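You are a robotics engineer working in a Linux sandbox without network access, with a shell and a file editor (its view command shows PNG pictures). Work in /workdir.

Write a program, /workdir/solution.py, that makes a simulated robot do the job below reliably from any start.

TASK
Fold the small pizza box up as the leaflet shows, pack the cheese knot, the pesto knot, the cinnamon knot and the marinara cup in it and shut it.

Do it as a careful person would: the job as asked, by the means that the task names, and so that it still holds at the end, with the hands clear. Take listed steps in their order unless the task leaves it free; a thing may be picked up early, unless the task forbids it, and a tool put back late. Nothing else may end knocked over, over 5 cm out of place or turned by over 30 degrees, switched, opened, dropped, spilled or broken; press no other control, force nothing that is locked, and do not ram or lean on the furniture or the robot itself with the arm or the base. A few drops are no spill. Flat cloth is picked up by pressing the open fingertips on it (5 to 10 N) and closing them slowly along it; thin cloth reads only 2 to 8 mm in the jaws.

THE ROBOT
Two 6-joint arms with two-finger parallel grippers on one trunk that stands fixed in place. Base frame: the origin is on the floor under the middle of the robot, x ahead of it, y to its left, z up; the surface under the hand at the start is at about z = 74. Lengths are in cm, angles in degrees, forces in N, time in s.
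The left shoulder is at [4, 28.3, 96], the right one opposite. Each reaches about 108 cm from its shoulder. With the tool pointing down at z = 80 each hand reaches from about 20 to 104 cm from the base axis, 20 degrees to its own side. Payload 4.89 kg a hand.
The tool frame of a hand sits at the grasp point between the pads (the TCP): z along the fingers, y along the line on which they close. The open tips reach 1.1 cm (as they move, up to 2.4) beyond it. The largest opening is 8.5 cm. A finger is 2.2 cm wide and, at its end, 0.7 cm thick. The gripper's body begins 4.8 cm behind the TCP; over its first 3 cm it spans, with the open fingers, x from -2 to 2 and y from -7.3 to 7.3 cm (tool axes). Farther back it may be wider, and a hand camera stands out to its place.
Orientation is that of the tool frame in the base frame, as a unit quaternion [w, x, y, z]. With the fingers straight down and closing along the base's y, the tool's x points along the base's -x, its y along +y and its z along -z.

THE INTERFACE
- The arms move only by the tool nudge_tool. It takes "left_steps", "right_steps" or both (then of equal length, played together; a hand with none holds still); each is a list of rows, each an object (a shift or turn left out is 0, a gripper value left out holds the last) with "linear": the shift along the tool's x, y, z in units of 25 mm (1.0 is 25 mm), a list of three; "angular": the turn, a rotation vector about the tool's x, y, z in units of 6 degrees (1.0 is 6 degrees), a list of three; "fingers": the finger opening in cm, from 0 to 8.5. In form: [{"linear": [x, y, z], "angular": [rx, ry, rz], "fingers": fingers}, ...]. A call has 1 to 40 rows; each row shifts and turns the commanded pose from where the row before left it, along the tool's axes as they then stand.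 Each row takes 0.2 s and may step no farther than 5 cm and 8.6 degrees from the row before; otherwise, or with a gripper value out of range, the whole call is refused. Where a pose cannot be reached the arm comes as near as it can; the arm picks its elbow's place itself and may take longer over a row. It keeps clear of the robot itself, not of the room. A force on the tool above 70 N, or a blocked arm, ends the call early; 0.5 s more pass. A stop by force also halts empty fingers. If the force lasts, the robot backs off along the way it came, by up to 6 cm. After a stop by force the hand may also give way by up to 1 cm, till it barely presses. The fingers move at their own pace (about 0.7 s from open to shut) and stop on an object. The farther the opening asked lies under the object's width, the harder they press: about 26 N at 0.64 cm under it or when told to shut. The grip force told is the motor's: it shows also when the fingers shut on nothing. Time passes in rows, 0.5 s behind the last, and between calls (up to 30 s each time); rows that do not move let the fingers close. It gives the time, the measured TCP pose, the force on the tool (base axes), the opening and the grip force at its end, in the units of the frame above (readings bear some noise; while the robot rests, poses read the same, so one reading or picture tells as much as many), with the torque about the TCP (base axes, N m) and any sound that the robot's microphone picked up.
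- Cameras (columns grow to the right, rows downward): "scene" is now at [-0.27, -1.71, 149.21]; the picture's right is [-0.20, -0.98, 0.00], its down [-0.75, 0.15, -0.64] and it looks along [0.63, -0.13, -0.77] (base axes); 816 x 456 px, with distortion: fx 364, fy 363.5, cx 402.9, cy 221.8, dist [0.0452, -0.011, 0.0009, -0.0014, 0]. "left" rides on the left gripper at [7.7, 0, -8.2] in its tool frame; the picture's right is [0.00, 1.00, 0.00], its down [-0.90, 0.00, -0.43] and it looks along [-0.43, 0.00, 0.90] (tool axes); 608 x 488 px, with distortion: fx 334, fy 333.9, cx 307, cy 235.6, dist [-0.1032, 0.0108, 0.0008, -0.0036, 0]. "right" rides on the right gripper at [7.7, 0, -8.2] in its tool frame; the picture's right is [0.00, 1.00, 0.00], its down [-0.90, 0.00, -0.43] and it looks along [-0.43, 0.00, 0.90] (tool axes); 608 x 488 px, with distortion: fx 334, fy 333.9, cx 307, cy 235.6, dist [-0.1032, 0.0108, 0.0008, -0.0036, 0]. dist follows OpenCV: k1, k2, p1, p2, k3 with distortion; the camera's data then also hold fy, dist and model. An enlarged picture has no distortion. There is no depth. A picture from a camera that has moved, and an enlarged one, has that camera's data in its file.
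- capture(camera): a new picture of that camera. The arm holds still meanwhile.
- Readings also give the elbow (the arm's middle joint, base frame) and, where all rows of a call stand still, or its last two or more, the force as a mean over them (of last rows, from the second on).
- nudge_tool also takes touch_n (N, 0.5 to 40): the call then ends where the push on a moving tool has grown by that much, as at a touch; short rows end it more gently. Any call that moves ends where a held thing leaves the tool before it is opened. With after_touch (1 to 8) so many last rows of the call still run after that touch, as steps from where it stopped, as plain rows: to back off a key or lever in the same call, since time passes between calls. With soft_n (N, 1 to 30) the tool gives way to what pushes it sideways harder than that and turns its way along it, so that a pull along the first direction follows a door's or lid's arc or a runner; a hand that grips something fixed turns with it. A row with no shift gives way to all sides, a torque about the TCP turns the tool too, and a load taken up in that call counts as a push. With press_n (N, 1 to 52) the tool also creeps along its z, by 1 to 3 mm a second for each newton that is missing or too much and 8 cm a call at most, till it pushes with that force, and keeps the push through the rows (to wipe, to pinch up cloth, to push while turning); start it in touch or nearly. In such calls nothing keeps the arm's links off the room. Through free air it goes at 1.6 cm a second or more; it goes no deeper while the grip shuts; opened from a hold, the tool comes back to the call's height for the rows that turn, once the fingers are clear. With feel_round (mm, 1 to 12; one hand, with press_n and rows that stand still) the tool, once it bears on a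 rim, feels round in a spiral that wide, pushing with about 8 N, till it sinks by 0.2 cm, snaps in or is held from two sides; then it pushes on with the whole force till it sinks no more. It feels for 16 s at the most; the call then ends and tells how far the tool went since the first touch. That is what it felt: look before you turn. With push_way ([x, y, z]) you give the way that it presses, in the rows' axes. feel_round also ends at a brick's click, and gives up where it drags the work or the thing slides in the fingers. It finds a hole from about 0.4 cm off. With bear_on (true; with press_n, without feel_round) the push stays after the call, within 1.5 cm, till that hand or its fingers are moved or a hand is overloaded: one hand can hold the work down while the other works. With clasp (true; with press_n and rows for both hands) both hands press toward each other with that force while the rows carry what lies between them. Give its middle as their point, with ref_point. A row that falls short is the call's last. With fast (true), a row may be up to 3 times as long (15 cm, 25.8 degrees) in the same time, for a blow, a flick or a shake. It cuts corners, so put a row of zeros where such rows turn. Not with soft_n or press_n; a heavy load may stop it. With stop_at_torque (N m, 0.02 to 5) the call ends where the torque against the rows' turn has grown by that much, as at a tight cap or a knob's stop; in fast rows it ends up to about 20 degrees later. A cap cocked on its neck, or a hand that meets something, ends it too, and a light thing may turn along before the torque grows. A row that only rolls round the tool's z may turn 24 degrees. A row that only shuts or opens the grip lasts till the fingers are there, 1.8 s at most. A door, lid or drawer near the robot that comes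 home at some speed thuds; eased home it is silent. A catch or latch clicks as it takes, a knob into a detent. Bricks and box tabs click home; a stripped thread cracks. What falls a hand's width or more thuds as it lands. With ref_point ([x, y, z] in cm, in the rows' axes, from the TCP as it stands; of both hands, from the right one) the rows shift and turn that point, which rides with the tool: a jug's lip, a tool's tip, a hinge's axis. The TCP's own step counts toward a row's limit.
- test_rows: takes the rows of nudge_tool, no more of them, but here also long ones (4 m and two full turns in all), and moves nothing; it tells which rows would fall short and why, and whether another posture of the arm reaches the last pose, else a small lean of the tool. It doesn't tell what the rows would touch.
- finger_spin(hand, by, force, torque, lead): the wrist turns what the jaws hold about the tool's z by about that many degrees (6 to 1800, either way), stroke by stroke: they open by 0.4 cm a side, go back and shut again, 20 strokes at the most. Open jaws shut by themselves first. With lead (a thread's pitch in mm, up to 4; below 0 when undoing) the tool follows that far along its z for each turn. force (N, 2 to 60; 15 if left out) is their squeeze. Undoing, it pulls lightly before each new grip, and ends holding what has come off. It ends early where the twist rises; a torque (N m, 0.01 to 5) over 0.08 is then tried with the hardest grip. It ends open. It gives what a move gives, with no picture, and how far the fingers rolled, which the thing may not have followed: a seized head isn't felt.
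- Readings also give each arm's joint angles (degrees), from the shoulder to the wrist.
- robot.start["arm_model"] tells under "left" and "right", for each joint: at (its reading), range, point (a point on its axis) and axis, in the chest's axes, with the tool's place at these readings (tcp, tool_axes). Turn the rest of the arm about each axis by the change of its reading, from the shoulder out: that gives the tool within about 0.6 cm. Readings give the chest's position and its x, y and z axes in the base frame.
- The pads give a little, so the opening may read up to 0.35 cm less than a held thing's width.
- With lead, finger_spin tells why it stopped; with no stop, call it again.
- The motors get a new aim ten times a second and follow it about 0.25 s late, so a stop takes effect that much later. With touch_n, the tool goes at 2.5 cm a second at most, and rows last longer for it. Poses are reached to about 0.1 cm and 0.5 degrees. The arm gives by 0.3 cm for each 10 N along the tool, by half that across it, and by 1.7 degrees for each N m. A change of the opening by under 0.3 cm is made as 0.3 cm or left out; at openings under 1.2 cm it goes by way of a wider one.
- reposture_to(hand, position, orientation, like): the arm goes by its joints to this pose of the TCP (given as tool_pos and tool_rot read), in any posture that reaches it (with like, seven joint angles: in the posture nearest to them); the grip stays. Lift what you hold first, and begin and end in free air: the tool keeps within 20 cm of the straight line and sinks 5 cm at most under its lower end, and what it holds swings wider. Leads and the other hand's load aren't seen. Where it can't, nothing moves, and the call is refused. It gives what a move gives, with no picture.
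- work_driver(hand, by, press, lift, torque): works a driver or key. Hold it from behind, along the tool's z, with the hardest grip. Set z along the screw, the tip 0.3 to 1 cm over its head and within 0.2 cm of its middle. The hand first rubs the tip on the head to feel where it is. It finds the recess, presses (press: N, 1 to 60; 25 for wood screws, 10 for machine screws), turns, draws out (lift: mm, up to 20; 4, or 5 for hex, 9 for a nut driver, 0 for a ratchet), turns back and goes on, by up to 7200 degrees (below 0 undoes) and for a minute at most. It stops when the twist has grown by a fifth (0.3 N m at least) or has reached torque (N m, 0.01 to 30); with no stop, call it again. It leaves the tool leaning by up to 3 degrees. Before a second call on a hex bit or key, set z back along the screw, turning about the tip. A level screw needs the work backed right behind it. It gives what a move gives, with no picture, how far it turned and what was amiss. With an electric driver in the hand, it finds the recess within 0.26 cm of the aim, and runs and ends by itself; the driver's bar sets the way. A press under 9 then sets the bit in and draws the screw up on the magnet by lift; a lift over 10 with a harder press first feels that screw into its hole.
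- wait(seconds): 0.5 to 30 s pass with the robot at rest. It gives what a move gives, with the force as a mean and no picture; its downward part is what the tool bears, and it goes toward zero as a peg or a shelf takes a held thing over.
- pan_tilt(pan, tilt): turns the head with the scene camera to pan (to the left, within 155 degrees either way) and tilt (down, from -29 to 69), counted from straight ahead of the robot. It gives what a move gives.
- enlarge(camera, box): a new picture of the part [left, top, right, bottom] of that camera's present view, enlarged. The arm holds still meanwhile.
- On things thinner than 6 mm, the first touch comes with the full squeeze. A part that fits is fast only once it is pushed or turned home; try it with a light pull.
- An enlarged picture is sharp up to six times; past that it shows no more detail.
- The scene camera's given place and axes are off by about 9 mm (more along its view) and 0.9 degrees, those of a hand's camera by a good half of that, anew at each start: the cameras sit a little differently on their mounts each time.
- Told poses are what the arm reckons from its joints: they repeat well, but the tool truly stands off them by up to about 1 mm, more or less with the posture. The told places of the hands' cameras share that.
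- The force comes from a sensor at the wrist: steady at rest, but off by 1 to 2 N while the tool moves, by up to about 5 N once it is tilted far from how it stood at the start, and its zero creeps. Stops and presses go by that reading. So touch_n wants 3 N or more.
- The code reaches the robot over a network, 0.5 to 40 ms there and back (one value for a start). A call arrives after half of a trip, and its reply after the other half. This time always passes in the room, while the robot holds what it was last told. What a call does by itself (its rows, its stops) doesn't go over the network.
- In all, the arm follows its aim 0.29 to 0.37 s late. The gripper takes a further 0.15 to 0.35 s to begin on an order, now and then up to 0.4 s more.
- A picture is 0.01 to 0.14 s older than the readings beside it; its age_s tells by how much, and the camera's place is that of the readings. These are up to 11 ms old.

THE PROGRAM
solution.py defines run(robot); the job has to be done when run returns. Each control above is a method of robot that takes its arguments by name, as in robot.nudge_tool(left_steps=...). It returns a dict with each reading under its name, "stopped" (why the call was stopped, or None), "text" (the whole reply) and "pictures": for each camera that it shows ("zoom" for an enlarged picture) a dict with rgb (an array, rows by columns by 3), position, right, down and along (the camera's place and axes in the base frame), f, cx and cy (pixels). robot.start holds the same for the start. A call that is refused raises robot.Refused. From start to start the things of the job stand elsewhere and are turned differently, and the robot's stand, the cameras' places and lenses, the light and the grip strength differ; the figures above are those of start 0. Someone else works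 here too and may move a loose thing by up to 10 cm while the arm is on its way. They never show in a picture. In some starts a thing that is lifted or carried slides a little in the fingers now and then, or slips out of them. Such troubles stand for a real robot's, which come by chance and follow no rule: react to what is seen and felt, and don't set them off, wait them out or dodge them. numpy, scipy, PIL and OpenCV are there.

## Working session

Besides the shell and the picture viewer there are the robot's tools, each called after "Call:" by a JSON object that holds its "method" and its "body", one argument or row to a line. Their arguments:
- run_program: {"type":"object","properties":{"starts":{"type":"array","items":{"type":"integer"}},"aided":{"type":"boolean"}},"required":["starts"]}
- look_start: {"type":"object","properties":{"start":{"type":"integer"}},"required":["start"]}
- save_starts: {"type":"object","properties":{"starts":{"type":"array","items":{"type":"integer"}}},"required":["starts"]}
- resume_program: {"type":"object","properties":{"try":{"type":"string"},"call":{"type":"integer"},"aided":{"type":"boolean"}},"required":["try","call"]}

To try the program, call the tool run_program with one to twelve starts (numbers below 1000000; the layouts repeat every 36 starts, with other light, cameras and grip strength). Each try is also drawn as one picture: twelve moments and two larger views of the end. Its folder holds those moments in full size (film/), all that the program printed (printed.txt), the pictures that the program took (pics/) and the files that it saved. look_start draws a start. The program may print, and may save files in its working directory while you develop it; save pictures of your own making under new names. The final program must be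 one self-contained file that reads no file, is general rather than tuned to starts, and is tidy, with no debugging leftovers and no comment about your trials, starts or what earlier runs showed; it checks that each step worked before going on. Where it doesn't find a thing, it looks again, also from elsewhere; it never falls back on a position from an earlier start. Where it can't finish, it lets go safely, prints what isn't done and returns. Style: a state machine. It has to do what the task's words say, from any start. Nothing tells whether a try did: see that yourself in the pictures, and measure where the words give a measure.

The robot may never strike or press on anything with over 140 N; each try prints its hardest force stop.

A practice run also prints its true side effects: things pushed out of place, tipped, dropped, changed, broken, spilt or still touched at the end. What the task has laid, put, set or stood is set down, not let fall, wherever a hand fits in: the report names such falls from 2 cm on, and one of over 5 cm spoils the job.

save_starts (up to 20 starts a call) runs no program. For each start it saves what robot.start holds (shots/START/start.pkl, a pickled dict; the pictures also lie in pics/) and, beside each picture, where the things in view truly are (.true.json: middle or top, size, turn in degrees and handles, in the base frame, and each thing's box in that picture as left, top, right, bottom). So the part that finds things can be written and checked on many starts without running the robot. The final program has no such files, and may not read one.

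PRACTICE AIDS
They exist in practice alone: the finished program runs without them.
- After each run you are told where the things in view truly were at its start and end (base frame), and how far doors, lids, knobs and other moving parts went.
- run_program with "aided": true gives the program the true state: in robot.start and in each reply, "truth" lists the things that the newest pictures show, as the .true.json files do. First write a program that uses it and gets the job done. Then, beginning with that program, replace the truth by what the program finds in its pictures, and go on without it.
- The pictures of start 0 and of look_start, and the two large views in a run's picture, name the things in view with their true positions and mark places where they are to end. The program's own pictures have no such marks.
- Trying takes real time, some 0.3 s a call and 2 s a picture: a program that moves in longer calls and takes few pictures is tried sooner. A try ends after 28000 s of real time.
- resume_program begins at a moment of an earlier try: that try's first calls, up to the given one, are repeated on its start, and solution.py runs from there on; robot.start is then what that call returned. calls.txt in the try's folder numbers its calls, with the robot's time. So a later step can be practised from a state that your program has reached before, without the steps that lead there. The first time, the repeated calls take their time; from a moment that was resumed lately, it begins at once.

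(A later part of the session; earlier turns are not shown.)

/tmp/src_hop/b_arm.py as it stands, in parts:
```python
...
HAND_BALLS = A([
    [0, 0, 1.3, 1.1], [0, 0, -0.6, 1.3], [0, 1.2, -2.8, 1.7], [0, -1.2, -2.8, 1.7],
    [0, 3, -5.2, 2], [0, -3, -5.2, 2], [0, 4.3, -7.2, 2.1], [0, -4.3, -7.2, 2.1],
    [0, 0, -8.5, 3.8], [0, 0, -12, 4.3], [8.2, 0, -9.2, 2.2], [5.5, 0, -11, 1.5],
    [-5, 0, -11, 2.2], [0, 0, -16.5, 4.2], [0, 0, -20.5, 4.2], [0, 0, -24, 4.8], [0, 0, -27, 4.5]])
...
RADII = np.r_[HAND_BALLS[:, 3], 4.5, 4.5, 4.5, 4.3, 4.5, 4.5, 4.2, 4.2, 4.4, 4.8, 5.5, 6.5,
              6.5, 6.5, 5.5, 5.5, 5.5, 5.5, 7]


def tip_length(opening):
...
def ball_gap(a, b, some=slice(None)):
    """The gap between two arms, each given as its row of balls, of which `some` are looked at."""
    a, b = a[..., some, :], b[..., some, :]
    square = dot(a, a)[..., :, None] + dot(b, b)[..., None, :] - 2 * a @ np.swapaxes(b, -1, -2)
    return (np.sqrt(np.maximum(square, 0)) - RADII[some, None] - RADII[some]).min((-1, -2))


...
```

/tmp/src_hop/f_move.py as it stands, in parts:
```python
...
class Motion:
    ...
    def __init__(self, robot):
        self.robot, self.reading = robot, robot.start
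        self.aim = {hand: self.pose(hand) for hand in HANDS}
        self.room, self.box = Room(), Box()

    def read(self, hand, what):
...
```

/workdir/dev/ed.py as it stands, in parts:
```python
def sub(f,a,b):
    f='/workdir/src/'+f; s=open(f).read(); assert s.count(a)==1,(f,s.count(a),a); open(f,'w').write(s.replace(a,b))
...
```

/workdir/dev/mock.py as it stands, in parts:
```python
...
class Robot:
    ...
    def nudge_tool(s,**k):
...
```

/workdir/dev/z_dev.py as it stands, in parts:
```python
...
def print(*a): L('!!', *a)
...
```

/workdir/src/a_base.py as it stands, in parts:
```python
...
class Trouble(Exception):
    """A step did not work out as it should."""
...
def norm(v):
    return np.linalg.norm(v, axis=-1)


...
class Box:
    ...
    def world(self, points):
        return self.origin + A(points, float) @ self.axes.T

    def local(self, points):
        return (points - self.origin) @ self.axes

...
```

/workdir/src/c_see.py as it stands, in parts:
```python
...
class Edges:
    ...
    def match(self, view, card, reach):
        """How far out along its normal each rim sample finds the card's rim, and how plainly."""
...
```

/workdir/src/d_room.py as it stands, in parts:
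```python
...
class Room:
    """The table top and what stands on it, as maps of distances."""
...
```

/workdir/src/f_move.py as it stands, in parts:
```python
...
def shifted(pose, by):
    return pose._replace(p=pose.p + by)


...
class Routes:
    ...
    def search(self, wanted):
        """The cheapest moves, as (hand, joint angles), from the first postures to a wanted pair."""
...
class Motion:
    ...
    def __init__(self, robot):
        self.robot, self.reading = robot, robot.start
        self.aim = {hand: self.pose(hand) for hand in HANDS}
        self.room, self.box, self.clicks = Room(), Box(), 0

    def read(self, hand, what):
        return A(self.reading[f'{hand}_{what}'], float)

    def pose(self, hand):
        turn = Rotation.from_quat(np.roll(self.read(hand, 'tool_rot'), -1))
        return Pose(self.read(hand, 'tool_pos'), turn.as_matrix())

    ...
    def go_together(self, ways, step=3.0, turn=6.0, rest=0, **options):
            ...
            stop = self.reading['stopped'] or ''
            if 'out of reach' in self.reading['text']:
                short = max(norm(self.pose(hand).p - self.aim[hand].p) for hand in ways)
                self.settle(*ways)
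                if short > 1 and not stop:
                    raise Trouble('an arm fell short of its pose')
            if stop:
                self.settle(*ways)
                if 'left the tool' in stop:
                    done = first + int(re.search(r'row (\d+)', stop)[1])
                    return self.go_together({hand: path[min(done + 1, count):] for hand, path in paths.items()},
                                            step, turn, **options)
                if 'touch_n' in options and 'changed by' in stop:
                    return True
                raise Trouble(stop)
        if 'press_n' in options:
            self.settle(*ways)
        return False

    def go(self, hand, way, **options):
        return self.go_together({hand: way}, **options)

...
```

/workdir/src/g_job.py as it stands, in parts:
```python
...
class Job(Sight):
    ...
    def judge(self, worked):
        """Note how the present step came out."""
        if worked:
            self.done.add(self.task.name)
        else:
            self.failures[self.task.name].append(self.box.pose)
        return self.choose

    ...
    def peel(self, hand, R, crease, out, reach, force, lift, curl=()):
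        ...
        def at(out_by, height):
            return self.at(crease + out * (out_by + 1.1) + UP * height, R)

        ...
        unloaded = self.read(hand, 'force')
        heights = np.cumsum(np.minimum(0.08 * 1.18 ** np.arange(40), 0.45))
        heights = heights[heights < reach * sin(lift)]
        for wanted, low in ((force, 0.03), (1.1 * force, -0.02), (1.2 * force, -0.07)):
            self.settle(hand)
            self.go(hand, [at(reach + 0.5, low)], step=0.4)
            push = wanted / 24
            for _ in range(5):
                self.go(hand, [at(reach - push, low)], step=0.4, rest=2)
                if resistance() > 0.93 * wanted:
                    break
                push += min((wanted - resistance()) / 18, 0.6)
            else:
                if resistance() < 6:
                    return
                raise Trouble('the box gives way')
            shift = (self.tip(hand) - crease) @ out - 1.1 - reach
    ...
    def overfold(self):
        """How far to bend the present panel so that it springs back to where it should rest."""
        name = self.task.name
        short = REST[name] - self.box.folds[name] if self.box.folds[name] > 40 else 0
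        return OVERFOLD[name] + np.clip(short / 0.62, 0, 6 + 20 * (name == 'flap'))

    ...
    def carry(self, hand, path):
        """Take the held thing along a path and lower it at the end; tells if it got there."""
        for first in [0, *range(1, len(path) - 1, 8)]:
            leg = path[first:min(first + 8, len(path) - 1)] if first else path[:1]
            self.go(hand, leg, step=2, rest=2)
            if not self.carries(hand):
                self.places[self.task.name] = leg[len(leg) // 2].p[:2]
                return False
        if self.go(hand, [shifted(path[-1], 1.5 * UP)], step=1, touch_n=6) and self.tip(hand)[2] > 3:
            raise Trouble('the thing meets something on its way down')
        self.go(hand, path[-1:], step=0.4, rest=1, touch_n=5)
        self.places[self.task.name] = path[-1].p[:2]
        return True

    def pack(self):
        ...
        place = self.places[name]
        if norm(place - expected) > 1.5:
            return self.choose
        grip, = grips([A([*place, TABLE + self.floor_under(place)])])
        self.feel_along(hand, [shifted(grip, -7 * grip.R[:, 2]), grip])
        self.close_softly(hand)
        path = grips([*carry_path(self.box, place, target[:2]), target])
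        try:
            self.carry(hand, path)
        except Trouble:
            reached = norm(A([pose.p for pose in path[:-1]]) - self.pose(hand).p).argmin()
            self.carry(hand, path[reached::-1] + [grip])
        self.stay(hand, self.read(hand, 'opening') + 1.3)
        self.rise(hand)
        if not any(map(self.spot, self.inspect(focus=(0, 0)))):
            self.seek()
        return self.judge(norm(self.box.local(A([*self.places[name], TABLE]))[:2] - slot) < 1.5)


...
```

```bash
cd /workdir && cat runs/054_start102/log.txt | cut -c1-260; ls runs/054_start102/pics | tail -6
```

```text
788.8 R [35.94, -40.99, 76.43] [-0.7, 0.1, -0.9] [-0.03, -0.09, 0.0] L [53.64, -37.55, 76.77] [-8.7, -0.7, 42.9] [-24.7, 7.5, 0.0, 155.8, 163.3, 89.9, -21.9] None []
789.8 R [36.02, -40.97, 76.38] [-0.9, 0.4, -0.8] [-0.07, -0.13, -0.01] L [53.64, -37.55, 76.77] [-8.7, -0.8, 42.4] [-24.6, 7.8, 0.0, 155.6, 163.4, 89.9, -21.7] None []
790.9 R [36.09, -41.0, 76.39] [-0.1, 0.4, -0.4] [-0.07, -0.04, -0.01] L [53.64, -37.55, 76.77] [-8.5, -1.1, 42.7] [-24.6, 7.9, 0.0, 155.5, 163.3, 89.9, -21.7] None []
792.0 R [36.18, -40.97, 76.38] [-0.6, 0.0, -0.5] [-0.01, -0.07, 0.02] L [53.64, -37.55, 76.77] [-7.9, -2.1, 41.6] [-24.5, 7.9, 0.0, 155.4, 163.3, 89.9, -21.6] None []
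793.0 R [36.21, -40.98, 76.38] [-5.3, -0.1, 1.6] [-0.07, 0.0, 0.0] L [53.64, -37.55, 76.77] [-8.5, -0.9, 42.2] [-24.4, 8.0, 0.0, 155.2, 163.0, 90.0, -21.5] None []
794.1 R [36.21, -40.98, 76.38] [-5.1, 0.0, 1.5] [-0.05, 0.06, 0.0] L [53.64, -37.55, 76.77] [-8.0, -1.2, 42.3] [-24.4, 8.0, 0.0, 155.2, 163.0, 90.0, -21.5] None []
795.2 R [36.22, -40.99, 76.38] [-7.8, 1.4, 2.6] [-0.03, 0.06, 0.02] L [53.64, -37.55, 76.77] [-8.3, -1.0, 42.0] [-24.4, 8.0, 0.0, 155.0, 162.7, 90.0, -21.5] None []
796.3 R [36.23, -40.98, 76.38] [-11.2, 0.2, 3.7] [0.0, 0.14, 0.0] L [53.64, -37.55, 76.77] [-8.2, -1.2, 42.2] [-24.2, 8.0, 0.0, 154.8, 162.3, 90.2, -21.3] None []
797.4 R [36.25, -41.0, 76.38] [-13.2, 1.7, 4.4] [-0.05, 0.18, 0.02] L [53.65, -37.55, 76.77] [-7.6, -1.2, 42.1] [-24.2, 8.0, 0.0, 154.7, 162.0, 90.2, -21.4] None []
798.4 R [36.28, -41.0, 76.38] [-14.4, -1.1, 4.7] [-0.05, 0.22, -0.01] L [53.67, -37.54, 76.77] [-7.1, -1.5, 42.0] [-24.1, 8.0, 0.0, 154.6, 161.9, 90.3, -21.2] None []
799.5 R [36.34, -40.99, 76.41] [-15.8, 0.2, 5.1] [-0.04, 0.21, 0.0] L [53.72, -37.54, 76.78] [-6.0, -1.6, 41.6] [-24.1, 8.1, 0.0, 154.5, 161.7, 90.3, -21.2] None []
800.6 R [36.42, -41.01, 76.38] [-17.1, 0.0, 5.3] [-0.03, 0.24, 0.0] L [53.77, -37.53, 76.78] [-4.4, -1.8, 41.3] [-23.9, 8.2, 0.0, 154.3, 161.6, 90.4, -21.1] None []
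801.6 R [36.5, -41.03, 76.39] [-19.1, -1.0, 6.2] [-0.06, 0.3, 0.0] L [53.87, -37.5, 76.77] [-2.4, -2.4, 41.2] [-23.8, 8.3, 0.0, 154.1, 161.3, 90.4, -21.0] None []
393_left.json
393_left.png
394_right.json
394_right.png
395_scene.json
395_scene.png
```

```bash
cd /workdir && cat > solution.py <<'E'
import time, numpy as np
from scipy.spatial.transform import Rotation
np.set_printoptions(precision=2, suppress=True, linewidth=200)
def run(robot):
    f = open('log.txt', 'w')
    def L(*a): f.write(' '.join(map(str, a)) + '\n'); f.flush()
    r = robot.start
    R = Rotation.from_quat(np.roll(r['right_tool_rot'], -1)).as_matrix()
    d = np.array([np.cos(np.radians(-3)), np.sin(np.radians(-3)), 0])
    def show(r): L(r['clock'], 'R', r['right_tool_pos'], r['right_force'], r['right_torque'], 'L', r['left_tool_pos'], r['left_force'], r['stopped'], [t for t in r['text'].split('\n') if 'heard' in t or 'reach' in t])
    show(r); L(R)
    for rep in range(6):
        p0 = np.array(r['right_tool_pos'])
        r = robot.nudge_tool(right_steps=[{'linear': (R.T @ d * 0.39 / 2.5).tolist()}] * 4 + [{}] * 2); show(r)
        if r['stopped']: break
        r = robot.nudge_tool(right_steps=[{'linear': (R.T @ d * -0.39 / 2.5).tolist()}] * 4 + [{}] * 2); show(r)
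    robot.capture(camera='left'); robot.capture(camera='right'); robot.capture(camera='scene')
E
echo
```

```text
(no output)
```

Call:
{"method": "resume_program", "body": {
  "try": "051_start102",
  "call": 329,
  "aided": true
}}

```text
start 102: the program ran to its end; ended at 790 s after 4 calls; force stops 1, the hardest at 70 N; side effects: knot box lid is still touched; picture: runs/055_start102/film.png
truly, at the start (base frame, cm): small pizza box middle [44.9, -64.5, 74.1], turned -171.0 degrees; cheese knot middle [41.7, -21.6, 75.7], turned 33.0 degrees; small pizza box inside top [44.9, -64.7, 74.3], turned -171.0 degrees; pesto knot middle [48.7, -17.1, 75.7], turned 83.0 degrees; cinnamon knot middle [37.1, -14.5, 75.7], turned 133.0 degrees; marinara cup middle [44.2, -10.0, 75.7], turned 33.0 degrees; order tray middle [42.9, -15.8, 74.6], turned 33.0 degrees; small pizza box front wall middle [42.9, -52.4, 74.1], turned to -0.0 degrees (shut 90.0, open 0.0); small pizza box right side middle [33.3, -66.4, 74.1], turned to 0.0 degrees (shut 90.0, open 0.0); small pizza box left side middle [56.4, -62.7, 74.1], turned to 0.0 degrees (shut 90.0, open 0.0); small pizza box wall top middle [42.5, -49.6, 74.1], turned to -0.0 degrees (shut 90.0, open 0.0); small pizza box back wall middle [46.8, -76.6, 74.1], turned to -0.0 degrees (shut 90.0, open 0.0); small pizza box right front ear middle [31.4, -54.2, 74.1], turned to -0.0 degrees (shut 90.0, open 0.0); small pizza box left front ear middle [54.5, -50.6, 74.1], turned to -0.0 degrees (shut 90.0, open 0.0); small pizza box inner wall middle [42.1, -46.8, 74.1], turned to -0.0 degrees (shut 90.0, open 0.0); small pizza box right back ear middle [35.2, -78.4, 74.1], turned to 0.0 degrees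 (shut 90.0, open 0.0)
truly, at the end (base frame, cm): small pizza box middle [50.5, -67.2, 74.2], turned -2.0 degrees; cheese knot middle [41.7, -21.6, 75.7], turned 33.0 degrees; pesto knot middle [48.7, -17.1, 75.7], turned 83.0 degrees; cinnamon knot middle [37.1, -14.5, 75.7], turned 133.0 degrees; marinara cup middle [44.2, -10.0, 75.7], turned 33.0 degrees; small pizza box left lid wing middle [40.4, -42.7, 74.2], turned to 0.3 degrees (shut 90.0, open 0.0); small pizza box lid flap middle [51.3, -34.0, 76.3], turned to 84.8 degrees (shut 90.0, open 0.0); small pizza box lid middle [51.1, -43.3, 74.1], turned to 0.0 degrees (shut 90.0, open 0.0); small pizza box right lid wing middle [59.7, -43.2, 76.2], turned to 92.7 degrees (shut 90.0, open 0.0); small pizza box back wall middle [50.8, -55.0, 74.1], turned to -0.0 degrees (shut 90.0, open 0.0); small pizza box left back ear middle [44.4, -57.9, 76.7], turned to 93.8 degrees (shut 90.0, open 0.0); small pizza box right back ear middle [57.0, -58.3, 76.6], turned to 94.8 degrees (shut 90.0, open 0.0); order tray middle [42.9, -15.8, 74.6], turned 33.0 degrees; small pizza box left side middle [41.3, -67.0, 76.7], turned to 90.3 degrees (shut 90.0, open 0.0); box leaflet middle [77.1, -52.2, 87.3], turned -103.0 degrees; small pizza box right side middle [59.6, -67.5, 76.7], turned to 91.3 degrees (shut 90.0, open 0.0)
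truly, parts that move: small pizza box front wall turns from 90 (shut) to 0 (open) degrees: -0 at the start, -0 to -0 on the way, -0 at the end; small pizza box right side turns from 90 (shut) to 0 (open) degrees: 0 at the start, 0 to 91.3 on the way, 91.3 at the end; small pizza box left side turns from 90 (shut) to 0 (open) degrees: 0 at the start, 0 to 90.3 on the way, 90.3 at the end; small pizza box wall top turns from 90 (shut) to 0 (open) degrees: -0 at the start, -0 to -0 on the way, -0 at the end; small pizza box back wall turns from 90 (shut) to 0 (open) degrees: -0 at the start, -0 to -0 on the way, -0 at the end; small pizza box right front ear turns from 90 (shut) to 0 (open) degrees: -0 at the start, -0 to -0 on the way, -0 at the end; small pizza box left front ear turns from 90 (shut) to 0 (open) degrees: -0 at the start, -0 to -0 on the way, -0 at the end; small pizza box inner wall turns from 90 (shut) to 0 (open) degrees: -0 at the start, -0 to -0 on the way, -0 at the end
```

```bash
cd /workdir && cat runs/055_start102/log.txt | cut -c1-260; ls runs/055_start102/pics | tail -6; python3 -c "
from PIL import Image; import glob
fs=sorted(glob.glob('runs/055_start102/pics/*.png'))[-3:]; ims=[Image.open(f) for f in fs]
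W=sum(i.width for i in ims); o=Image.new('RGB',(W,488)); x=0
for i in ims: o.paste(i,(x,0)); x+=i.width
o.save('pics/m.png')"
```

```text
788.8 R [35.94, -40.99, 76.43] [-0.7, 0.1, -0.9] [-0.03, -0.09, 0.0] L [53.64, -37.55, 76.77] [-8.7, -0.7, 42.9] None []
[[-1.    0.05  0.  ]
 [ 0.05  1.   -0.  ]
 [-0.    0.   -1.  ]]
790.4 R [37.09, -41.08, 76.42] [-1.8, 0.0, -1.0] [0.0, -0.1, 0.01] L [54.28, -37.37, 76.86] [0.3, 0.2, 3.6] stopped in row 6 (right hand): the force on the tool passed its limit at 70 N (the readings are from after the stop); the commanded pose is now the meas
382_left.json
382_left.png
383_right.json
383_right.png
384_scene.json
384_scene.png
```

View /workdir/pics/m.png

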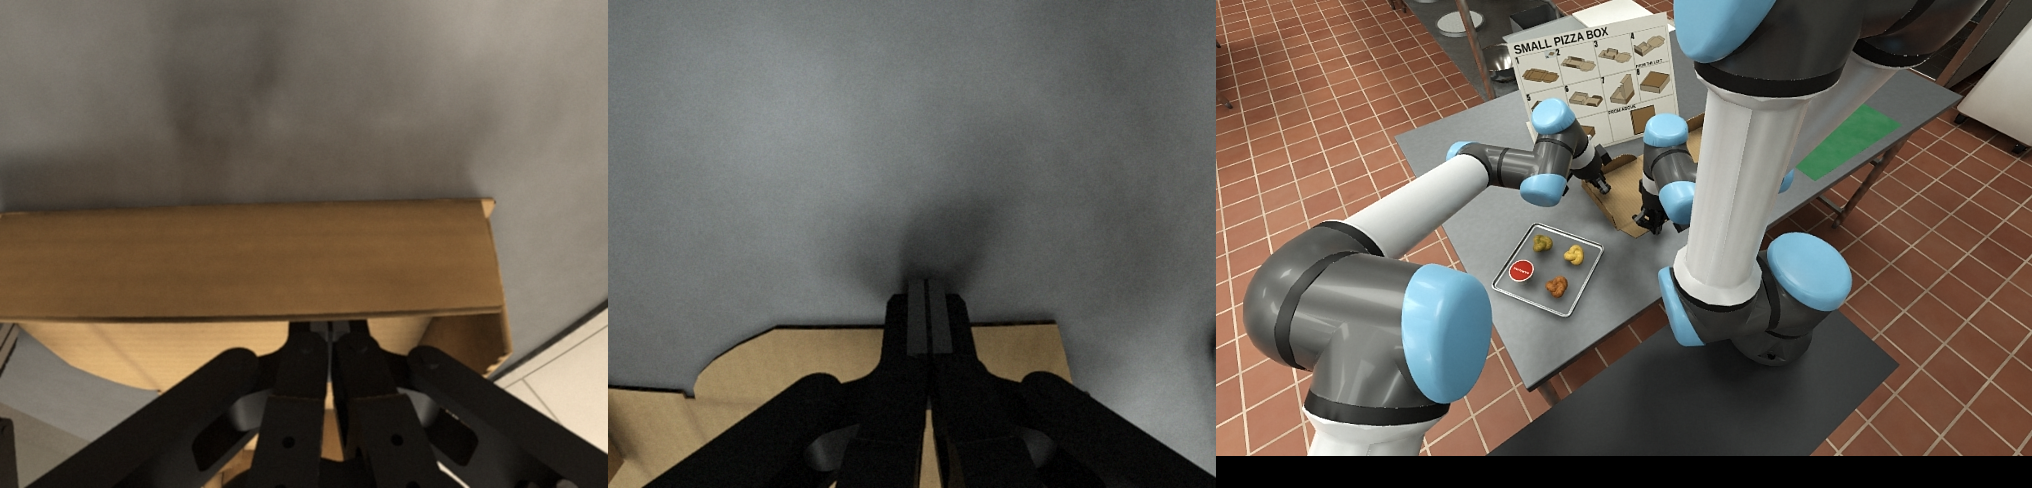

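```bash
cd /workdir && cat > /tmp/t2.py <<'E'
exec(open('/workdir/dev/ld.py').read())
rows=[]
for d in sorted(glob.glob('/workdir/runs/04[4-7]_*')+glob.glob('/workdir/runs/05[01]_*')):
    if not os.path.exists(d+'/log.txt'): continue
    cur=None
    for l in open(d+'/log.txt'):
        if l.startswith('=='):
            if cur and 'w' in cur: rows.append(cur)
            m=re.match(r'== \[(\d+)\] t=\S+ (fold_panel|crease_front) (.*) box \[(.*)\]',l)
            cur=m and dict(run=os.path.basename(d),n=m[1],name=m[3],box=Box(np.array(m[4].split(),float)),stop='')
        elif cur:
            m=re.search(r' ([lr]) n(\d+) tip \[(.*?)\] F \[(.*?)\]',l)
            if m:
                tip=np.array(m[3].split(),float); F=np.array(m[4].split(),float); h='left' if m[1]=='l' else 'right'
                if 'h' not in cur and F[2]>25: cur['h']=norm((cur['box'].world(tip)-ARMS[h].base)[:2]); cur['hh']=h; cur['F']=F
                elif 'h' in cur and 'w' not in cur: cur['w']=norm((cur['box'].world(tip)-ARMS[h].base)[:2])
            if l.startswith('!!') and 'limit' in l: cur['stop']='HOLDER' if cur['hh'] in l else 'WORKER'
print(len(rows))
for r in sorted(rows,key=lambda r:r['w'])[:28]: print(r['run'],r['n'],r['name'],'w %.0f h %.0f'%(r['w'],r['h']),r['stop'])
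print()
for r in sorted(rows,key=lambda r:r['h'])[:14]: print(r['run'],r['n'],r['name'],'w %.0f h %.0f'%(r['w'],r['h']),r['F'],r['stop'])
print()
for r in rows:
    if r['stop']: print(r['run'],r['n'],r['name'],'w %.0f h %.0f'%(r['w'],r['h']),r['F'],r['stop'])
E
python3 /tmp/t2.py
```

```text
254
051_start89 271 left wing w 28 h 100 
051_start102 67 right side w 28 h 103 
051_start81 57 right side w 29 h 103 
051_start102 318 left wing w 29 h 94 WORKER
051_start81 327 left wing w 29 h 102 
046_start9 326 left wing w 30 h 97 WORKER
046_start9 58 right side w 30 h 106 
051_start75 65 right side w 30 h 102 
051_start103 297 left wing w 30 h 95 WORKER
051_start102 333 left wing w 30 h 94 WORKER
046_start9 342 left wing w 30 h 100 
051_start103 66 right side w 30 h 105 
051_start103 316 left wing w 30 h 95 
051_start74 287 left wing w 31 h 95 
051_start89 55 right side w 31 h 103 
044_start30 67 right side w 31 h 105 
046_start10 59 right side w 31 h 100 
051_start75 288 left wing w 32 h 97 WORKER
051_start79 24 right side w 32 h 103 
051_start82 232 left wing w 32 h 98 
051_start75 303 left wing w 32 h 97 WORKER
046_start10 253 right wing w 32 h 103 
046_start17 63 right side w 33 h 105 
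051_start82 59 right side w 34 h 104 
051_start74 30 right side w 34 h 102 
044_start2 30 right side w 35 h 102 
046_start10 302 flap w 44 h 98 
051_start102 359 left wing w 44 h 95 

051_start74 253 right wing w 87 h 29 [ 2.24 11.51 41.8 ] 
044_start2 250 right wing w 88 h 30 [ 1.17 11.17 48.5 ] 
051_start79 218 right wing w 85 h 30 [-0.13 10.12 42.8 ] 
051_start103 241 flap w 73 h 30 [-3.31 10.97 43.  ] 
051_start74 229 flap w 71 h 32 [-11.14   7.79  41.  ] 
051_start81 294 flap w 83 h 33 [-9.68  7.79 41.6 ] 
051_start82 162 front wall w 84 h 33 [-1.18 -8.28 34.5 ] 
044_start2 225 flap w 73 h 34 [-1.42 10.17 45.6 ] 
051_start81 173 front wall w 79 h 34 [-2.23 -7.31 35.4 ] HOLDER
051_start102 170 front wall w 87 h 35 [ 2.43 -7.75 35.9 ] 
051_start81 196 front wall w 80 h 35 [ 9.94 -4.02 32.3 ] 
046_start9 181 front wall w 80 h 35 [ 9.52 -3.21 33.2 ] 
051_start89 171 front wall w 84 h 35 [  4.81 -10.32  33.4 ] 
046_start9 292 flap w 83 h 35 [-3.2  11.62 44.1 ] 

046_start5 60 left side w 82 h 79 [ 1.27 -6.43 49.1 ] HOLDER
046_start5 77 left side w 82 h 79 [ 1.05 -5.18 47.7 ] HOLDER
046_start9 326 left wing w 30 h 97 [-6.25  0.99 46.6 ] WORKER
050_start34 25 left side w 83 h 86 [ 3.58  4.58 43.6 ] HOLDER
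051_start102 318 left wing w 29 h 94 [-8.95 -1.24 42.4 ] WORKER
051_start102 333 left wing w 30 h 94 [-13.46   1.39  43.3 ] WORKER
051_start103 297 left wing w 30 h 95 [-9.43 -4.23 42.6 ] WORKER
051_start75 288 left wing w 32 h 97 [-8.36 -7.06 42.6 ] WORKER
051_start75 303 left wing w 32 h 97 [-9.21 -4.08 43.  ] WORKER
051_start81 173 front wall w 79 h 34 [-2.23 -7.31 35.4 ] HOLDER
```

```bash
cd /workdir && cat > solution.py <<'E'
import time, numpy as np
from scipy.spatial.transform import Rotation
np.set_printoptions(precision=2, suppress=True, linewidth=200)
def run(robot):
    f = open('log.txt', 'w')
    def L(*a): f.write(' '.join(map(str, a)) + '\n'); f.flush()
    r = robot.start
    R = Rotation.from_quat(np.roll(r['right_tool_rot'], -1)).as_matrix()
    d = np.array([np.cos(np.radians(-3)), np.sin(np.radians(-3)), 0])
    def show(r): L(r['clock'], 'R', r['right_tool_pos'], r['right_force'], r['right_torque'], 'L', r['left_tool_pos'], r['left_force'], r['stopped'], [t for t in r['text'].split('\n') if 'heard' in t or 'reach' in t])
    show(r)
    for n in (13, 13, 10, 8, 8, 6, 6, 4):
        r = robot.nudge_tool(right_steps=[{'linear': (R.T @ d * 1.56 / n / 2.5).tolist()}] * n + [{}] * 2); L(n); show(r)
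        if r['stopped']: break
        for k in range(2):
            r = robot.nudge_tool(right_steps=[{}] * 2); show(r)
        r = robot.nudge_tool(right_steps=[{'linear': (R.T @ d * -0.39 / 2.5).tolist()}] * 4 + [{}] * 2); show(r)
        if r['stopped']: break
E
echo
```

```text
(no output)
```

Call:
{"method": "resume_program", "body": {
  "try": "051_start102",
  "call": 329,
  "aided": true
}}

```text
start 102: the program ran to its end; ended at 843 s after 32 calls; force stops 0; side effects: knot box lid is still touched; picture: runs/056_start102/film.png
truly, at the start (base frame, cm): small pizza box middle [44.9, -64.5, 74.1], turned -171.0 degrees; cheese knot middle [41.7, -21.6, 75.7], turned 33.0 degrees; small pizza box inside top [44.9, -64.7, 74.3], turned -171.0 degrees; pesto knot middle [48.7, -17.1, 75.7], turned 83.0 degrees; cinnamon knot middle [37.1, -14.5, 75.7], turned 133.0 degrees; marinara cup middle [44.2, -10.0, 75.7], turned 33.0 degrees; order tray middle [42.9, -15.8, 74.6], turned 33.0 degrees; small pizza box front wall middle [42.9, -52.4, 74.1], turned to -0.0 degrees (shut 90.0, open 0.0); small pizza box right side middle [33.3, -66.4, 74.1], turned to 0.0 degrees (shut 90.0, open 0.0); small pizza box left side middle [56.4, -62.7, 74.1], turned to 0.0 degrees (shut 90.0, open 0.0); small pizza box wall top middle [42.5, -49.6, 74.1], turned to -0.0 degrees (shut 90.0, open 0.0); small pizza box back wall middle [46.8, -76.6, 74.1], turned to -0.0 degrees (shut 90.0, open 0.0); small pizza box right front ear middle [31.4, -54.2, 74.1], turned to -0.0 degrees (shut 90.0, open 0.0); small pizza box left front ear middle [54.5, -50.6, 74.1], turned to -0.0 degrees (shut 90.0, open 0.0); small pizza box inner wall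 middle [42.1, -46.8, 74.1], turned to -0.0 degrees (shut 90.0, open 0.0); small pizza box right back ear middle [35.2, -78.4, 74.1], turned to 0.0 degrees (shut 90.0, open 0.0)
truly, at the end (base frame, cm): small pizza box middle [50.0, -67.2, 74.2], turned -2.0 degrees; cheese knot middle [41.7, -21.6, 75.7], turned 33.0 degrees; pesto knot middle [48.7, -17.1, 75.7], turned 83.0 degrees; cinnamon knot middle [37.1, -14.5, 75.7], turned 133.0 degrees; marinara cup middle [44.2, -10.0, 75.7], turned 33.0 degrees; small pizza box lid flap middle [51.1, -34.0, 76.2], turned to 84.8 degrees (shut 90.0, open 0.0); small pizza box left lid wing middle [40.1, -42.6, 74.2], turned to 0.1 degrees (shut 90.0, open 0.0); small pizza box lid middle [50.8, -43.3, 74.1], turned to -0.0 degrees (shut 90.0, open 0.0); small pizza box right lid wing middle [59.4, -43.2, 76.2], turned to 92.7 degrees (shut 90.0, open 0.0); small pizza box back wall middle [50.4, -55.0, 74.2], turned to -0.0 degrees (shut 90.0, open 0.0); small pizza box left back ear middle [44.0, -57.9, 76.7], turned to 93.8 degrees (shut 90.0, open 0.0); small pizza box right back ear middle [56.6, -58.3, 76.6], turned to 94.8 degrees (shut 90.0, open 0.0); order tray middle [42.9, -15.8, 74.6], turned 33.0 degrees; small pizza box left side middle [40.9, -66.9, 76.7], turned to 90.2 degrees (shut 90.0, open 0.0); box leaflet middle [77.1, -52.2, 87.3], turned -103.0 degrees; small pizza box right side middle [59.1, -67.5, 76.7], turned to 91.3 degrees (shut 90.0, open 0.0)
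truly, parts that move: small pizza box front wall turns from 90 (shut) to 0 (open) degrees: -0 at the start, -0 to -0 on the way, -0 at the end; small pizza box right side turns from 90 (shut) to 0 (open) degrees: 0 at the start, 0 to 91.3 on the way, 91.3 at the end; small pizza box left side turns from 90 (shut) to 0 (open) degrees: 0 at the start, 0 to 90.3 on the way, 90.2 at the end; small pizza box wall top turns from 90 (shut) to 0 (open) degrees: -0 at the start, -0 to -0 on the way, -0 at the end; small pizza box back wall turns from 90 (shut) to 0 (open) degrees: -0 at the start, -0.1 to -0 on the way, -0 at the end; small pizza box right front ear turns from 90 (shut) to 0 (open) degrees: -0 at the start, -0 to -0 on the way, -0 at the end; small pizza box left front ear turns from 90 (shut) to 0 (open) degrees: -0 at the start, -0 to -0 on the way, -0 at the end; small pizza box inner wall turns from 90 (shut) to 0 (open) degrees: -0 at the start, -0 to -0 on the way, -0 at the end
```

```bash
cd /workdir && cat runs/056_start102/log.txt | cut -c1-200
```

```text
788.8 R [35.94, -40.99, 76.43] [-0.7, 0.1, -0.9] [-0.03, -0.09, 0.0] L [53.64, -37.55, 76.77] [-8.7, -0.7, 42.9] None []
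13
792.4 R [36.78, -41.05, 76.39] [-21.6, -0.6, 6.0] [-0.08, 0.29, 0.01] L [54.1, -37.43, 76.77] [1.5, -2.2, 41.3] None []
793.5 R [36.78, -41.05, 76.39] [-21.6, -0.8, 6.2] [-0.05, 0.28, 0.02] L [54.11, -37.43, 76.77] [1.5, -2.3, 41.4] None []
794.6 R [36.78, -41.05, 76.39] [-21.6, -0.8, 5.9] [-0.04, 0.24, 0.01] L [54.11, -37.42, 76.77] [1.5, -2.0, 41.4] None []
796.4 R [35.94, -40.92, 76.37] [0.6, 0.1, 1.0] [-0.03, -0.04, 0.02] L [54.11, -37.43, 76.77] [0.8, -1.3, 42.3] None []
13
800.1 R [36.79, -41.0, 76.41] [-22.4, -0.8, 7.2] [-0.1, 0.35, -0.01] L [54.11, -37.42, 76.77] [1.8, -2.4, 41.6] None []
801.2 R [36.8, -41.0, 76.41] [-22.6, -1.3, 7.0] [-0.02, 0.32, -0.01] L [54.11, -37.42, 76.77] [1.4, -2.5, 41.5] None []
802.3 R [36.8, -41.01, 76.41] [-22.5, -1.1, 7.1] [-0.08, 0.31, -0.01] L [54.12, -37.42, 76.77] [2.0, -2.2, 41.4] None []
804.1 R [35.94, -40.99, 76.39] [0.4, 1.2, 1.4] [-0.04, -0.06, -0.01] L [54.12, -37.42, 76.77] [1.1, -2.1, 42.1] None []
10
807.2 R [36.79, -41.01, 76.4] [-22.7, -1.0, 6.9] [-0.09, 0.28, -0.02] L [54.12, -37.42, 76.77] [1.6, -2.1, 42.0] None []
808.3 R [36.8, -41.01, 76.4] [-22.5, -0.6, 7.0] [-0.12, 0.29, 0.0] L [54.12, -37.42, 76.77] [1.8, -2.4, 41.7] None []
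809.4 R [36.8, -41.01, 76.4] [-22.5, -0.8, 7.2] [-0.1, 0.28, 0.01] L [54.13, -37.42, 76.77] [1.6, -2.6, 41.7] None []
811.2 R [35.98, -41.0, 76.38] [0.5, 1.2, 1.4] [-0.04, -0.02, 0.01] L [54.13, -37.42, 76.77] [1.2, -1.1, 42.4] None []
8
813.9 R [36.8, -40.98, 76.38] [-21.1, 2.3, 6.9] [-0.09, 0.26, 0.03] L [54.13, -37.42, 76.77] [2.0, -2.5, 41.4] None []
815.0 R [36.8, -40.98, 76.38] [-21.0, 1.9, 6.4] [0.0, 0.25, 0.04] L [54.13, -37.42, 76.77] [1.9, -2.4, 41.8] None []
816.1 R [36.81, -40.98, 76.38] [-20.7, 2.0, 6.8] [-0.06, 0.27, 0.03] L [54.13, -37.42, 76.77] [2.2, -2.2, 41.5] None []
817.9 R [35.98, -40.97, 76.4] [0.6, 0.6, 0.6] [-0.04, -0.06, 0.01] L [54.14, -37.42, 76.77] [1.0, -1.7, 42.1] None []
8
820.6 R [36.82, -41.03, 76.4] [-18.8, 0.5, 6.3] [-0.1, 0.2, 0.01] L [54.13, -37.42, 76.77] [1.9, -2.0, 41.9] None []
821.7 R [36.82, -41.03, 76.4] [-18.4, 0.8, 6.1] [-0.12, 0.26, 0.02] L [54.14, -37.41, 76.77] [1.9, -2.1, 41.5] None []
822.8 R [36.82, -41.03, 76.4] [-18.5, 0.4, 6.5] [-0.06, 0.21, 0.0] L [54.14, -37.41, 76.77] [2.0, -2.1, 41.4] None []
824.6 R [35.93, -40.96, 76.4] [0.9, 0.3, 1.1] [0.03, 0.0, 0.02] L [54.14, -37.42, 76.77] [1.4, -1.5, 42.5] None []
6
826.9 R [36.82, -41.05, 76.41] [-20.6, -2.5, 6.5] [-0.07, 0.22, -0.01] L [54.14, -37.41, 76.77] [2.3, -1.8, 41.8] None []
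828.0 R [36.82, -41.04, 76.41] [-20.4, -2.4, 6.8] [-0.08, 0.24, 0.0] L [54.14, -37.41, 76.77] [1.8, -2.0, 41.7] None []
829.0 R [36.82, -41.04, 76.41] [-20.4, -2.2, 6.7] [-0.11, 0.23, -0.01] L [54.14, -37.41, 76.77] [2.2, -1.9, 41.6] None []
830.9 R [35.91, -40.94, 76.37] [0.8, 1.1, 1.1] [0.0, 0.01, -0.02] L [54.14, -37.41, 76.77] [1.3, -1.4, 41.9] None []
6
833.2 R [36.82, -41.0, 76.42] [-18.8, 0.3, 6.2] [-0.04, 0.26, 0.02] L [54.14, -37.41, 76.77] [2.3, -1.8, 41.3] None []
834.3 R [36.82, -41.0, 76.42] [-19.1, 0.1, 5.9] [-0.01, 0.21, 0.02] L [54.14, -37.41, 76.77] [2.4, -1.9, 41.8] None []
835.4 R [36.83, -41.0, 76.42] [-18.9, -0.1, 6.0] [0.01, 0.22, 0.03] L [54.15, -37.41, 76.77] [2.0, -2.0, 41.4] None []
837.2 R [35.86, -40.98, 76.4] [0.9, 0.7, 1.4] [0.06, 0.01, 0.0] L [54.15, -37.41, 76.77] [1.5, -1.5, 42.2] None []
4
839.1 R [36.81, -41.0, 76.42] [-19.0, 0.4, 6.2] [-0.02, 0.23, 0.01] L [54.15, -37.41, 76.77] [2.3, -1.7, 41.9] None []
840.2 R [36.81, -41.0, 76.42] [-18.6, 0.7, 6.2] [-0.06, 0.28, 0.02] L [54.15, -37.41, 76.77] [2.0, -2.0, 41.7] None []
841.2 R [36.81, -41.0, 76.42] [-18.9, 0.7, 5.9] [-0.06, 0.23, 0.03] L [54.15, -37.41, 76.77] [2.1, -1.9, 41.8] None []
843.1 R [35.89, -40.96, 76.39] [0.8, 1.2, 1.2] [-0.03, 0.0, 0.0] L [54.15, -37.41, 76.77] [1.6, -1.5, 42.1] None []
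```

```bash
cd /workdir && cat > /tmp/e.py <<'E'
exec(open('/workdir/dev/ed.py').read())
sub('g_job.py', "self.go(hand, [at(reach - push, low)], step=0.4, rest=2)", "self.go(hand, [at(reach - push, low)], step=0.15, rest=2)")
sub('g_job.py', "np.clip(short / 0.62, 0, 6 + 20 * (name == 'flap'))", "np.clip(short / 0.62, 0, 6)")
sub('b_arm.py', "              6.5, 6.5, 5.5, 5.5, 5.5, 5.5, 7]\n", "              6.5, 6.5, 5.5, 5.5, 5.5, 5.5, 7]\nBERTHS = RADII + 0.6 * (np.arange(len(RADII)) >= len(HAND_BALLS))  # the links keep wider of the other arm\n")
sub('b_arm.py', "- RADII[some, None] - RADII[some]).min((-1, -2))", "- BERTHS[some, None] - BERTHS[some]).min((-1, -2))")
sub('f_move.py', "self.room, self.box, self.clicks = Room(), Box(), 0", "self.room, self.box = Room(), Box()\n        self.clicks = self.slips = 0")
sub('f_move.py', "                if 'left the tool' in stop:\n", "                if 'left the tool' in stop:\n                    self.slips += 1\n")
sub('g_job.py', """        \"\"\"Take the held thing along a path and lower it at the end; tells if it got there.\"\"\"
        for first""", """        \"\"\"Take the held thing along a path and lower it at the end; tells if it stayed in the fingers.\"\"\"
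        for first""")
sub('g_job.py', """        if self.go(hand, [shifted(path[-1], 1.5 * UP)], step=1, touch_n=6) and self.tip(hand)[2] > 3:
            raise Trouble('the thing meets something on its way down')
        self.go(hand, path[-1:], step=0.4, rest=1, touch_n=5)
        self.places[self.task.name] = path[-1].p[:2]
        return True
""", """        slips = self.slips
        if self.go(hand, [shifted(path[-1], 1.5 * UP)], step=1, touch_n=6) and self.tip(hand)[2] > 3:
            raise Trouble('the thing meets something on its way down')
        held = self.slips == slips
        self.go(hand, path[-1:], step=0.4, rest=1, touch_n=5)
        self.places[self.task.name] = path[-1].p[:2]
        return held
""")
sub('g_job.py', """            self.carry(hand, path)
        except Trouble:
            reached = norm(A([pose.p for pose in path[:-1]]) - self.pose(hand).p).argmin()
            self.carry(hand, path[reached::-1] + [grip])
""", """            set_down = self.carry(hand, path)
        except Trouble:
            set_down, reached = False, norm(A([pose.p for pose in path[:-1]]) - self.pose(hand).p).argmin()
            self.carry(hand, path[reached::-1] + [grip])
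""")
sub('g_job.py', "        return self.judge(norm(self.box.local(A([*self.places[name], TABLE]))[:2] - slot) < 1.5)", "        return self.judge(set_down and norm(self.box.local(A([*self.places[name], TABLE]))[:2] - slot) < 1.5)")
E
python3 /tmp/e.py && ls -d runs/04[4-7]_* runs/05[01]_* | sed 's/.*start//' | awk '{print $1%36}' | sort -n | uniq | tr '\n' ' '; echo; cd /workdir && (time OMP_NUM_THREADS=1 python3 dev/mock.py 051 046) 2>&1 | cut -c1-220
```

```text
0 1 2 3 4 5 6 7 8 9 10 11 13 14 15 16 17 18 19 20 21 22 23 24 26 27 28 29 30 31 32 33 34 35 
   BAD raise right slack -0.2 gap 24.9 [ 0.  10.6  4.5] ['mapstar', 'one', 'run', 'raise_lid', 'go', 'go_together']
   BAD raise right slack -1.1 gap 25.3 [ 0.  10.6  4.5] ['mapstar', 'one', 'run', 'raise_lid', 'go', 'go_together']
   BAD raise right slack -2.0 gap 25.7 [ 0.  10.6  4.5] ['mapstar', 'one', 'run', 'raise_lid', 'go', 'go_together']
051_start101 ls@0 SLIDE@52 rs@71 rbe@117 lbe@158 lfe@194 rfe@231 fw@270 iw@318 lw@383 f@429 SLIDE@479 rw@510 l@562 r@591 ck@624 pk@662 ck@696 mc@725 s@754 calls 331 cpu 5
051_start102 SLIDE@0 ls@18 SLIDE@67 rs@85 rbe@129 SLIDE@161 lfe@184 lbe@219 rfe@261 SLIDE@297 fw@312 SLIDE@358 iw@386 rw@447 SLIDE@492 lw@509 f@555 SLIDE@597 l@624 r@654 ck@688 pk@718 ck@744 mc@774 s@805 calls 358 cpu 8
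051_start103 ls@0 SLIDE@47 rs@68 rfe@116 rbe@147 SLIDE@183 lfe@201 lbe@238 SLIDE@270 fw@285 SLIDE@330 iw@357 rw@418 SLIDE@463 lw@479 f@531 SLIDE@578 l@607 r@638 ck@672 pk@705 ck@732 mc@760 s@791 calls 350 cpu 8
   BAD left back ear right slack -0.3 gap 5.2 [-14.39   9.02   2.2 ] ['mapstar', 'one', 'run', 'fold_ear', 'go', 'go_together']
   BAD left back ear right slack -0.2 gap 5.2 [-14.39   9.02   2.2 ] ['mapstar', 'one', 'run', 'fold_ear', 'go', 'go_together']
051_start74 SLIDE@0 rs@18 SLIDE@69 ls@97 lfe@146 rbe@179 rfe@212 lbe@246 fw@281 iw@329 f@390 SLIDE@440 rw@459 lw@502 SLIDE@550 l@574 r@604 ck@639 pk@673 ck@704 mc@730 s@754 calls 335 cpu 7
051_start75 SLIDE@0 ls@19 SLIDE@69 rs@101 rfe@150 rbe@181 lfe@212 SLIDE@243 lbe@275 fw@311 SLIDE@356 iw@386 rw@449 f@501 SLIDE@546 lw@562 SLIDE@609 l@636 r@665 ck@700 pk@733 ck@762 mc@795 s@823 calls 354 cpu 8
051_start76 rs@0 SLIDE@48 ls@64 rfe@109 lbe@147 rbe@185 lfe@221 fw@261 SLIDE@307 iw@334 rw@398 f@441 lw@487 SLIDE@541 l@571 r@605 ck@642 pk@671 ck@701 mc@730 s@762 calls 335 cpu 7
051_start77 rs@0 SLIDE@50 ls@66 rfe@111 lfe@147 rbe@185 lbe@222 fw@259 iw@304 f@371 lw@418 SLIDE@468 rw@485 l@534 r@560 ck@596 pk@624 ck@652 mc@679 s@707 calls 323 cpu 5
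051_start79 rs@0 ls@47 rbe@92 rfe@133 lbe@172 SLIDE@215 lfe@242 fw@277 iw@327 rw@389 SLIDE@439 lw@454 f@502 SLIDE@546 l@572 r@600 ck@635 pk@668 ck@695 mc@722 s@752 calls 329 cpu 7
051_start82 ls@0 SLIDE@48 rs@63 rfe@110 lfe@144 lbe@181 SLIDE@217 rbe@234 fw@269 SLIDE@317 iw@344 rw@413 f@463 lw@508 SLIDE@554 l@579 r@609 ck@648 pk@678 ck@703 mc@732 s@758 calls 334 cpu 7
slide box: there is no place for the next step
slide box: there is no place for the next step
slide box: there is no place for the next step
slide box: there is no place for the next step
slide box: there is no place for the next step
slide box: there is no place for the next step
slide box: there is no place for the next step
slide box: there is no place for the next step
slide box: there is no place for the next step
slide box: there is no place for the next step
slide box: there is no place for the next step
slide box: there is no place for the next step
slide box: there is no place for the next step
slide box: there is no place for the next step
slide box: there is no place for the next step
slide box: there is no place for the next step
slide box: there is no place for the next step
Not done: right side, right front ear, left front ear, right back ear, left back ear, front wall, inner wall, right wing, left wing, flap, lift, raise, cheese knot, pesto knot, cinnamon knot, marinara cup, shut
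051_start81 ls@0 SLIDE@49 SLIDE@50 SLIDE@51 SLIDE@52 SLIDE@53 SLIDE@54 SLIDE@54 SLIDE@55 SLIDE@56 SLIDE@57 SLIDE@58 SLIDE@59 SLIDE@60 SLIDE@61 SLIDE@62 SLIDE@63 SLIDE@63 calls 35 cpu 15
051_start95 ls@0 SLIDE@46 rs@72 rfe@121 lfe@161 rbe@195 lbe@229 fw@262 iw@314 rw@380 f@422 SLIDE@466 lw@496 l@540 r@566 ck@601 pk@633 ck@660 mc@694 s@718 calls 327 cpu 5
051_start89 ls@0 SLIDE@48 rs@68 rfe@115 rbe@146 SLIDE@177 lfe@193 lbe@231 SLIDE@266 fw@283 SLIDE@326 iw@355 rw@422 SLIDE@467 lw@486 SLIDE@534 f@551 SLIDE@604 l@628 r@657 ck@695 pk@724 ck@748 mc@773 s@798 calls 355 cpu 15
046_start1 rs@0 SLIDE@49 ls@64 rfe@110 rbe@145 lfe@184 SLIDE@226 lbe@245 fw@283 SLIDE@328 iw@353 SLIDE@418 lw@447 rw@500 SLIDE@548 f@568 SLIDE@616 l@639 r@670 ck@710 pk@742 ck@770 mc@800 s@829 calls 353 cpu 6
046_start10 ls@0 SLIDE@48 rs@63 rfe@110 lfe@144 lbe@181 SLIDE@216 rbe@233 fw@268 SLIDE@317 iw@344 rw@412 f@462 lw@509 SLIDE@555 l@580 r@610 ck@649 pk@679 ck@704 mc@733 s@761 calls 334 cpu 7
046_start11 rs@0 SLIDE@46 ls@73 rbe@120 rfe@158 lbe@194 SLIDE@231 lfe@254 fw@291 iw@337 SLIDE@404 rw@422 SLIDE@469 f@497 SLIDE@547 lw@564 SLIDE@614 l@643 r@676 ck@716 pk@753 ck@790 mc@825 s@864 calls 365 cpu 8
046_start14 SLIDE@0 rs@17 SLIDE@62 ls@84 rfe@128 lfe@160 rbe@192 lbe@226 fw@265 SLIDE@315 iw@335 SLIDE@400 rw@415 SLIDE@468 lw@490 f@543 l@596 r@625 ck@663 pk@690 ck@723 mc@750 s@778 calls 348 cpu 5
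046_start15 ls@0 SLIDE@49 rs@80 lfe@125 rbe@158 lbe@190 SLIDE@228 rfe@257 fw@289 iw@339 SLIDE@408 rw@428 SLIDE@475 f@491 lw@539 l@585 r@611 ck@647 pk@682 ck@713 mc@747 s@775 calls 345 cpu 6
046_start16 rs@0 SLIDE@46 ls@70 rfe@116 lfe@154 rbe@192 lbe@227 fw@266 SLIDE@318 iw@339 rw@402 SLIDE@449 lw@468 f@513 l@555 r@588 ck@626 pk@657 ck@689 mc@717 s@747 calls 337 cpu 6
046_start17 ls@0 SLIDE@48 rs@67 rfe@114 rbe@145 SLIDE@176 lfe@193 lbe@223 SLIDE@258 fw@276 SLIDE@325 iw@350 rw@415 SLIDE@462 lw@480 SLIDE@528 f@546 SLIDE@598 l@622 r@651 ck@690 pk@721 ck@750 mc@775 s@800 calls 353 cpu 11
046_start18 ls@0 SLIDE@47 rs@72 lfe@120 rbe@163 rfe@199 SLIDE@236 lbe@255 fw@297 iw@345 lw@411 SLIDE@458 rw@482 f@531 SLIDE@577 l@600 r@629 ck@665 pk@695 ck@722 mc@749 s@777 calls 342 cpu 8
046_start5 rs@0 SLIDE@51 ls@67 rfe@111 lfe@147 rbe@183 lbe@219 fw@256 iw@301 f@368 lw@415 SLIDE@467 rw@484 l@532 r@558 ck@595 pk@625 ck@651 mc@679 s@707 calls 323 cpu 5
046_start6 SLIDE@0 ls@16 SLIDE@62 rs@81 rfe@128 rbe@163 SLIDE@200 lfe@216 lbe@252 fw@287 iw@335 SLIDE@399 rw@419 SLIDE@465 f@483 lw@530 l@577 r@603 ck@636 pk@669 ck@706 mc@737 s@760 calls 351 cpu 6
046_start8 ls@0 SLIDE@45 rs@72 rfe@123 rbe@160 lbe@197 lfe@234 fw@270 SLIDE@321 iw@353 rw@420 SLIDE@468 f@486 lw@534 l@583 r@612 ck@645 pk@672 ck@708 mc@732 s@765 calls 337 cpu 6
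046_start9 ls@0 SLIDE@49 SLIDE@66 rs@82 rfe@126 rbe@157 SLIDE@197 lfe@216 lbe@254 SLIDE@289 fw@306 SLIDE@354 iw@381 rw@442 f@492 SLIDE@537 lw@553 SLIDE@597 l@624 r@654 ck@688 pk@719 ck@747 mc@775 s@804 calls 357 cpu 11

real	1m37.677s
user	3m5.168s
sys	0m1.265s
```

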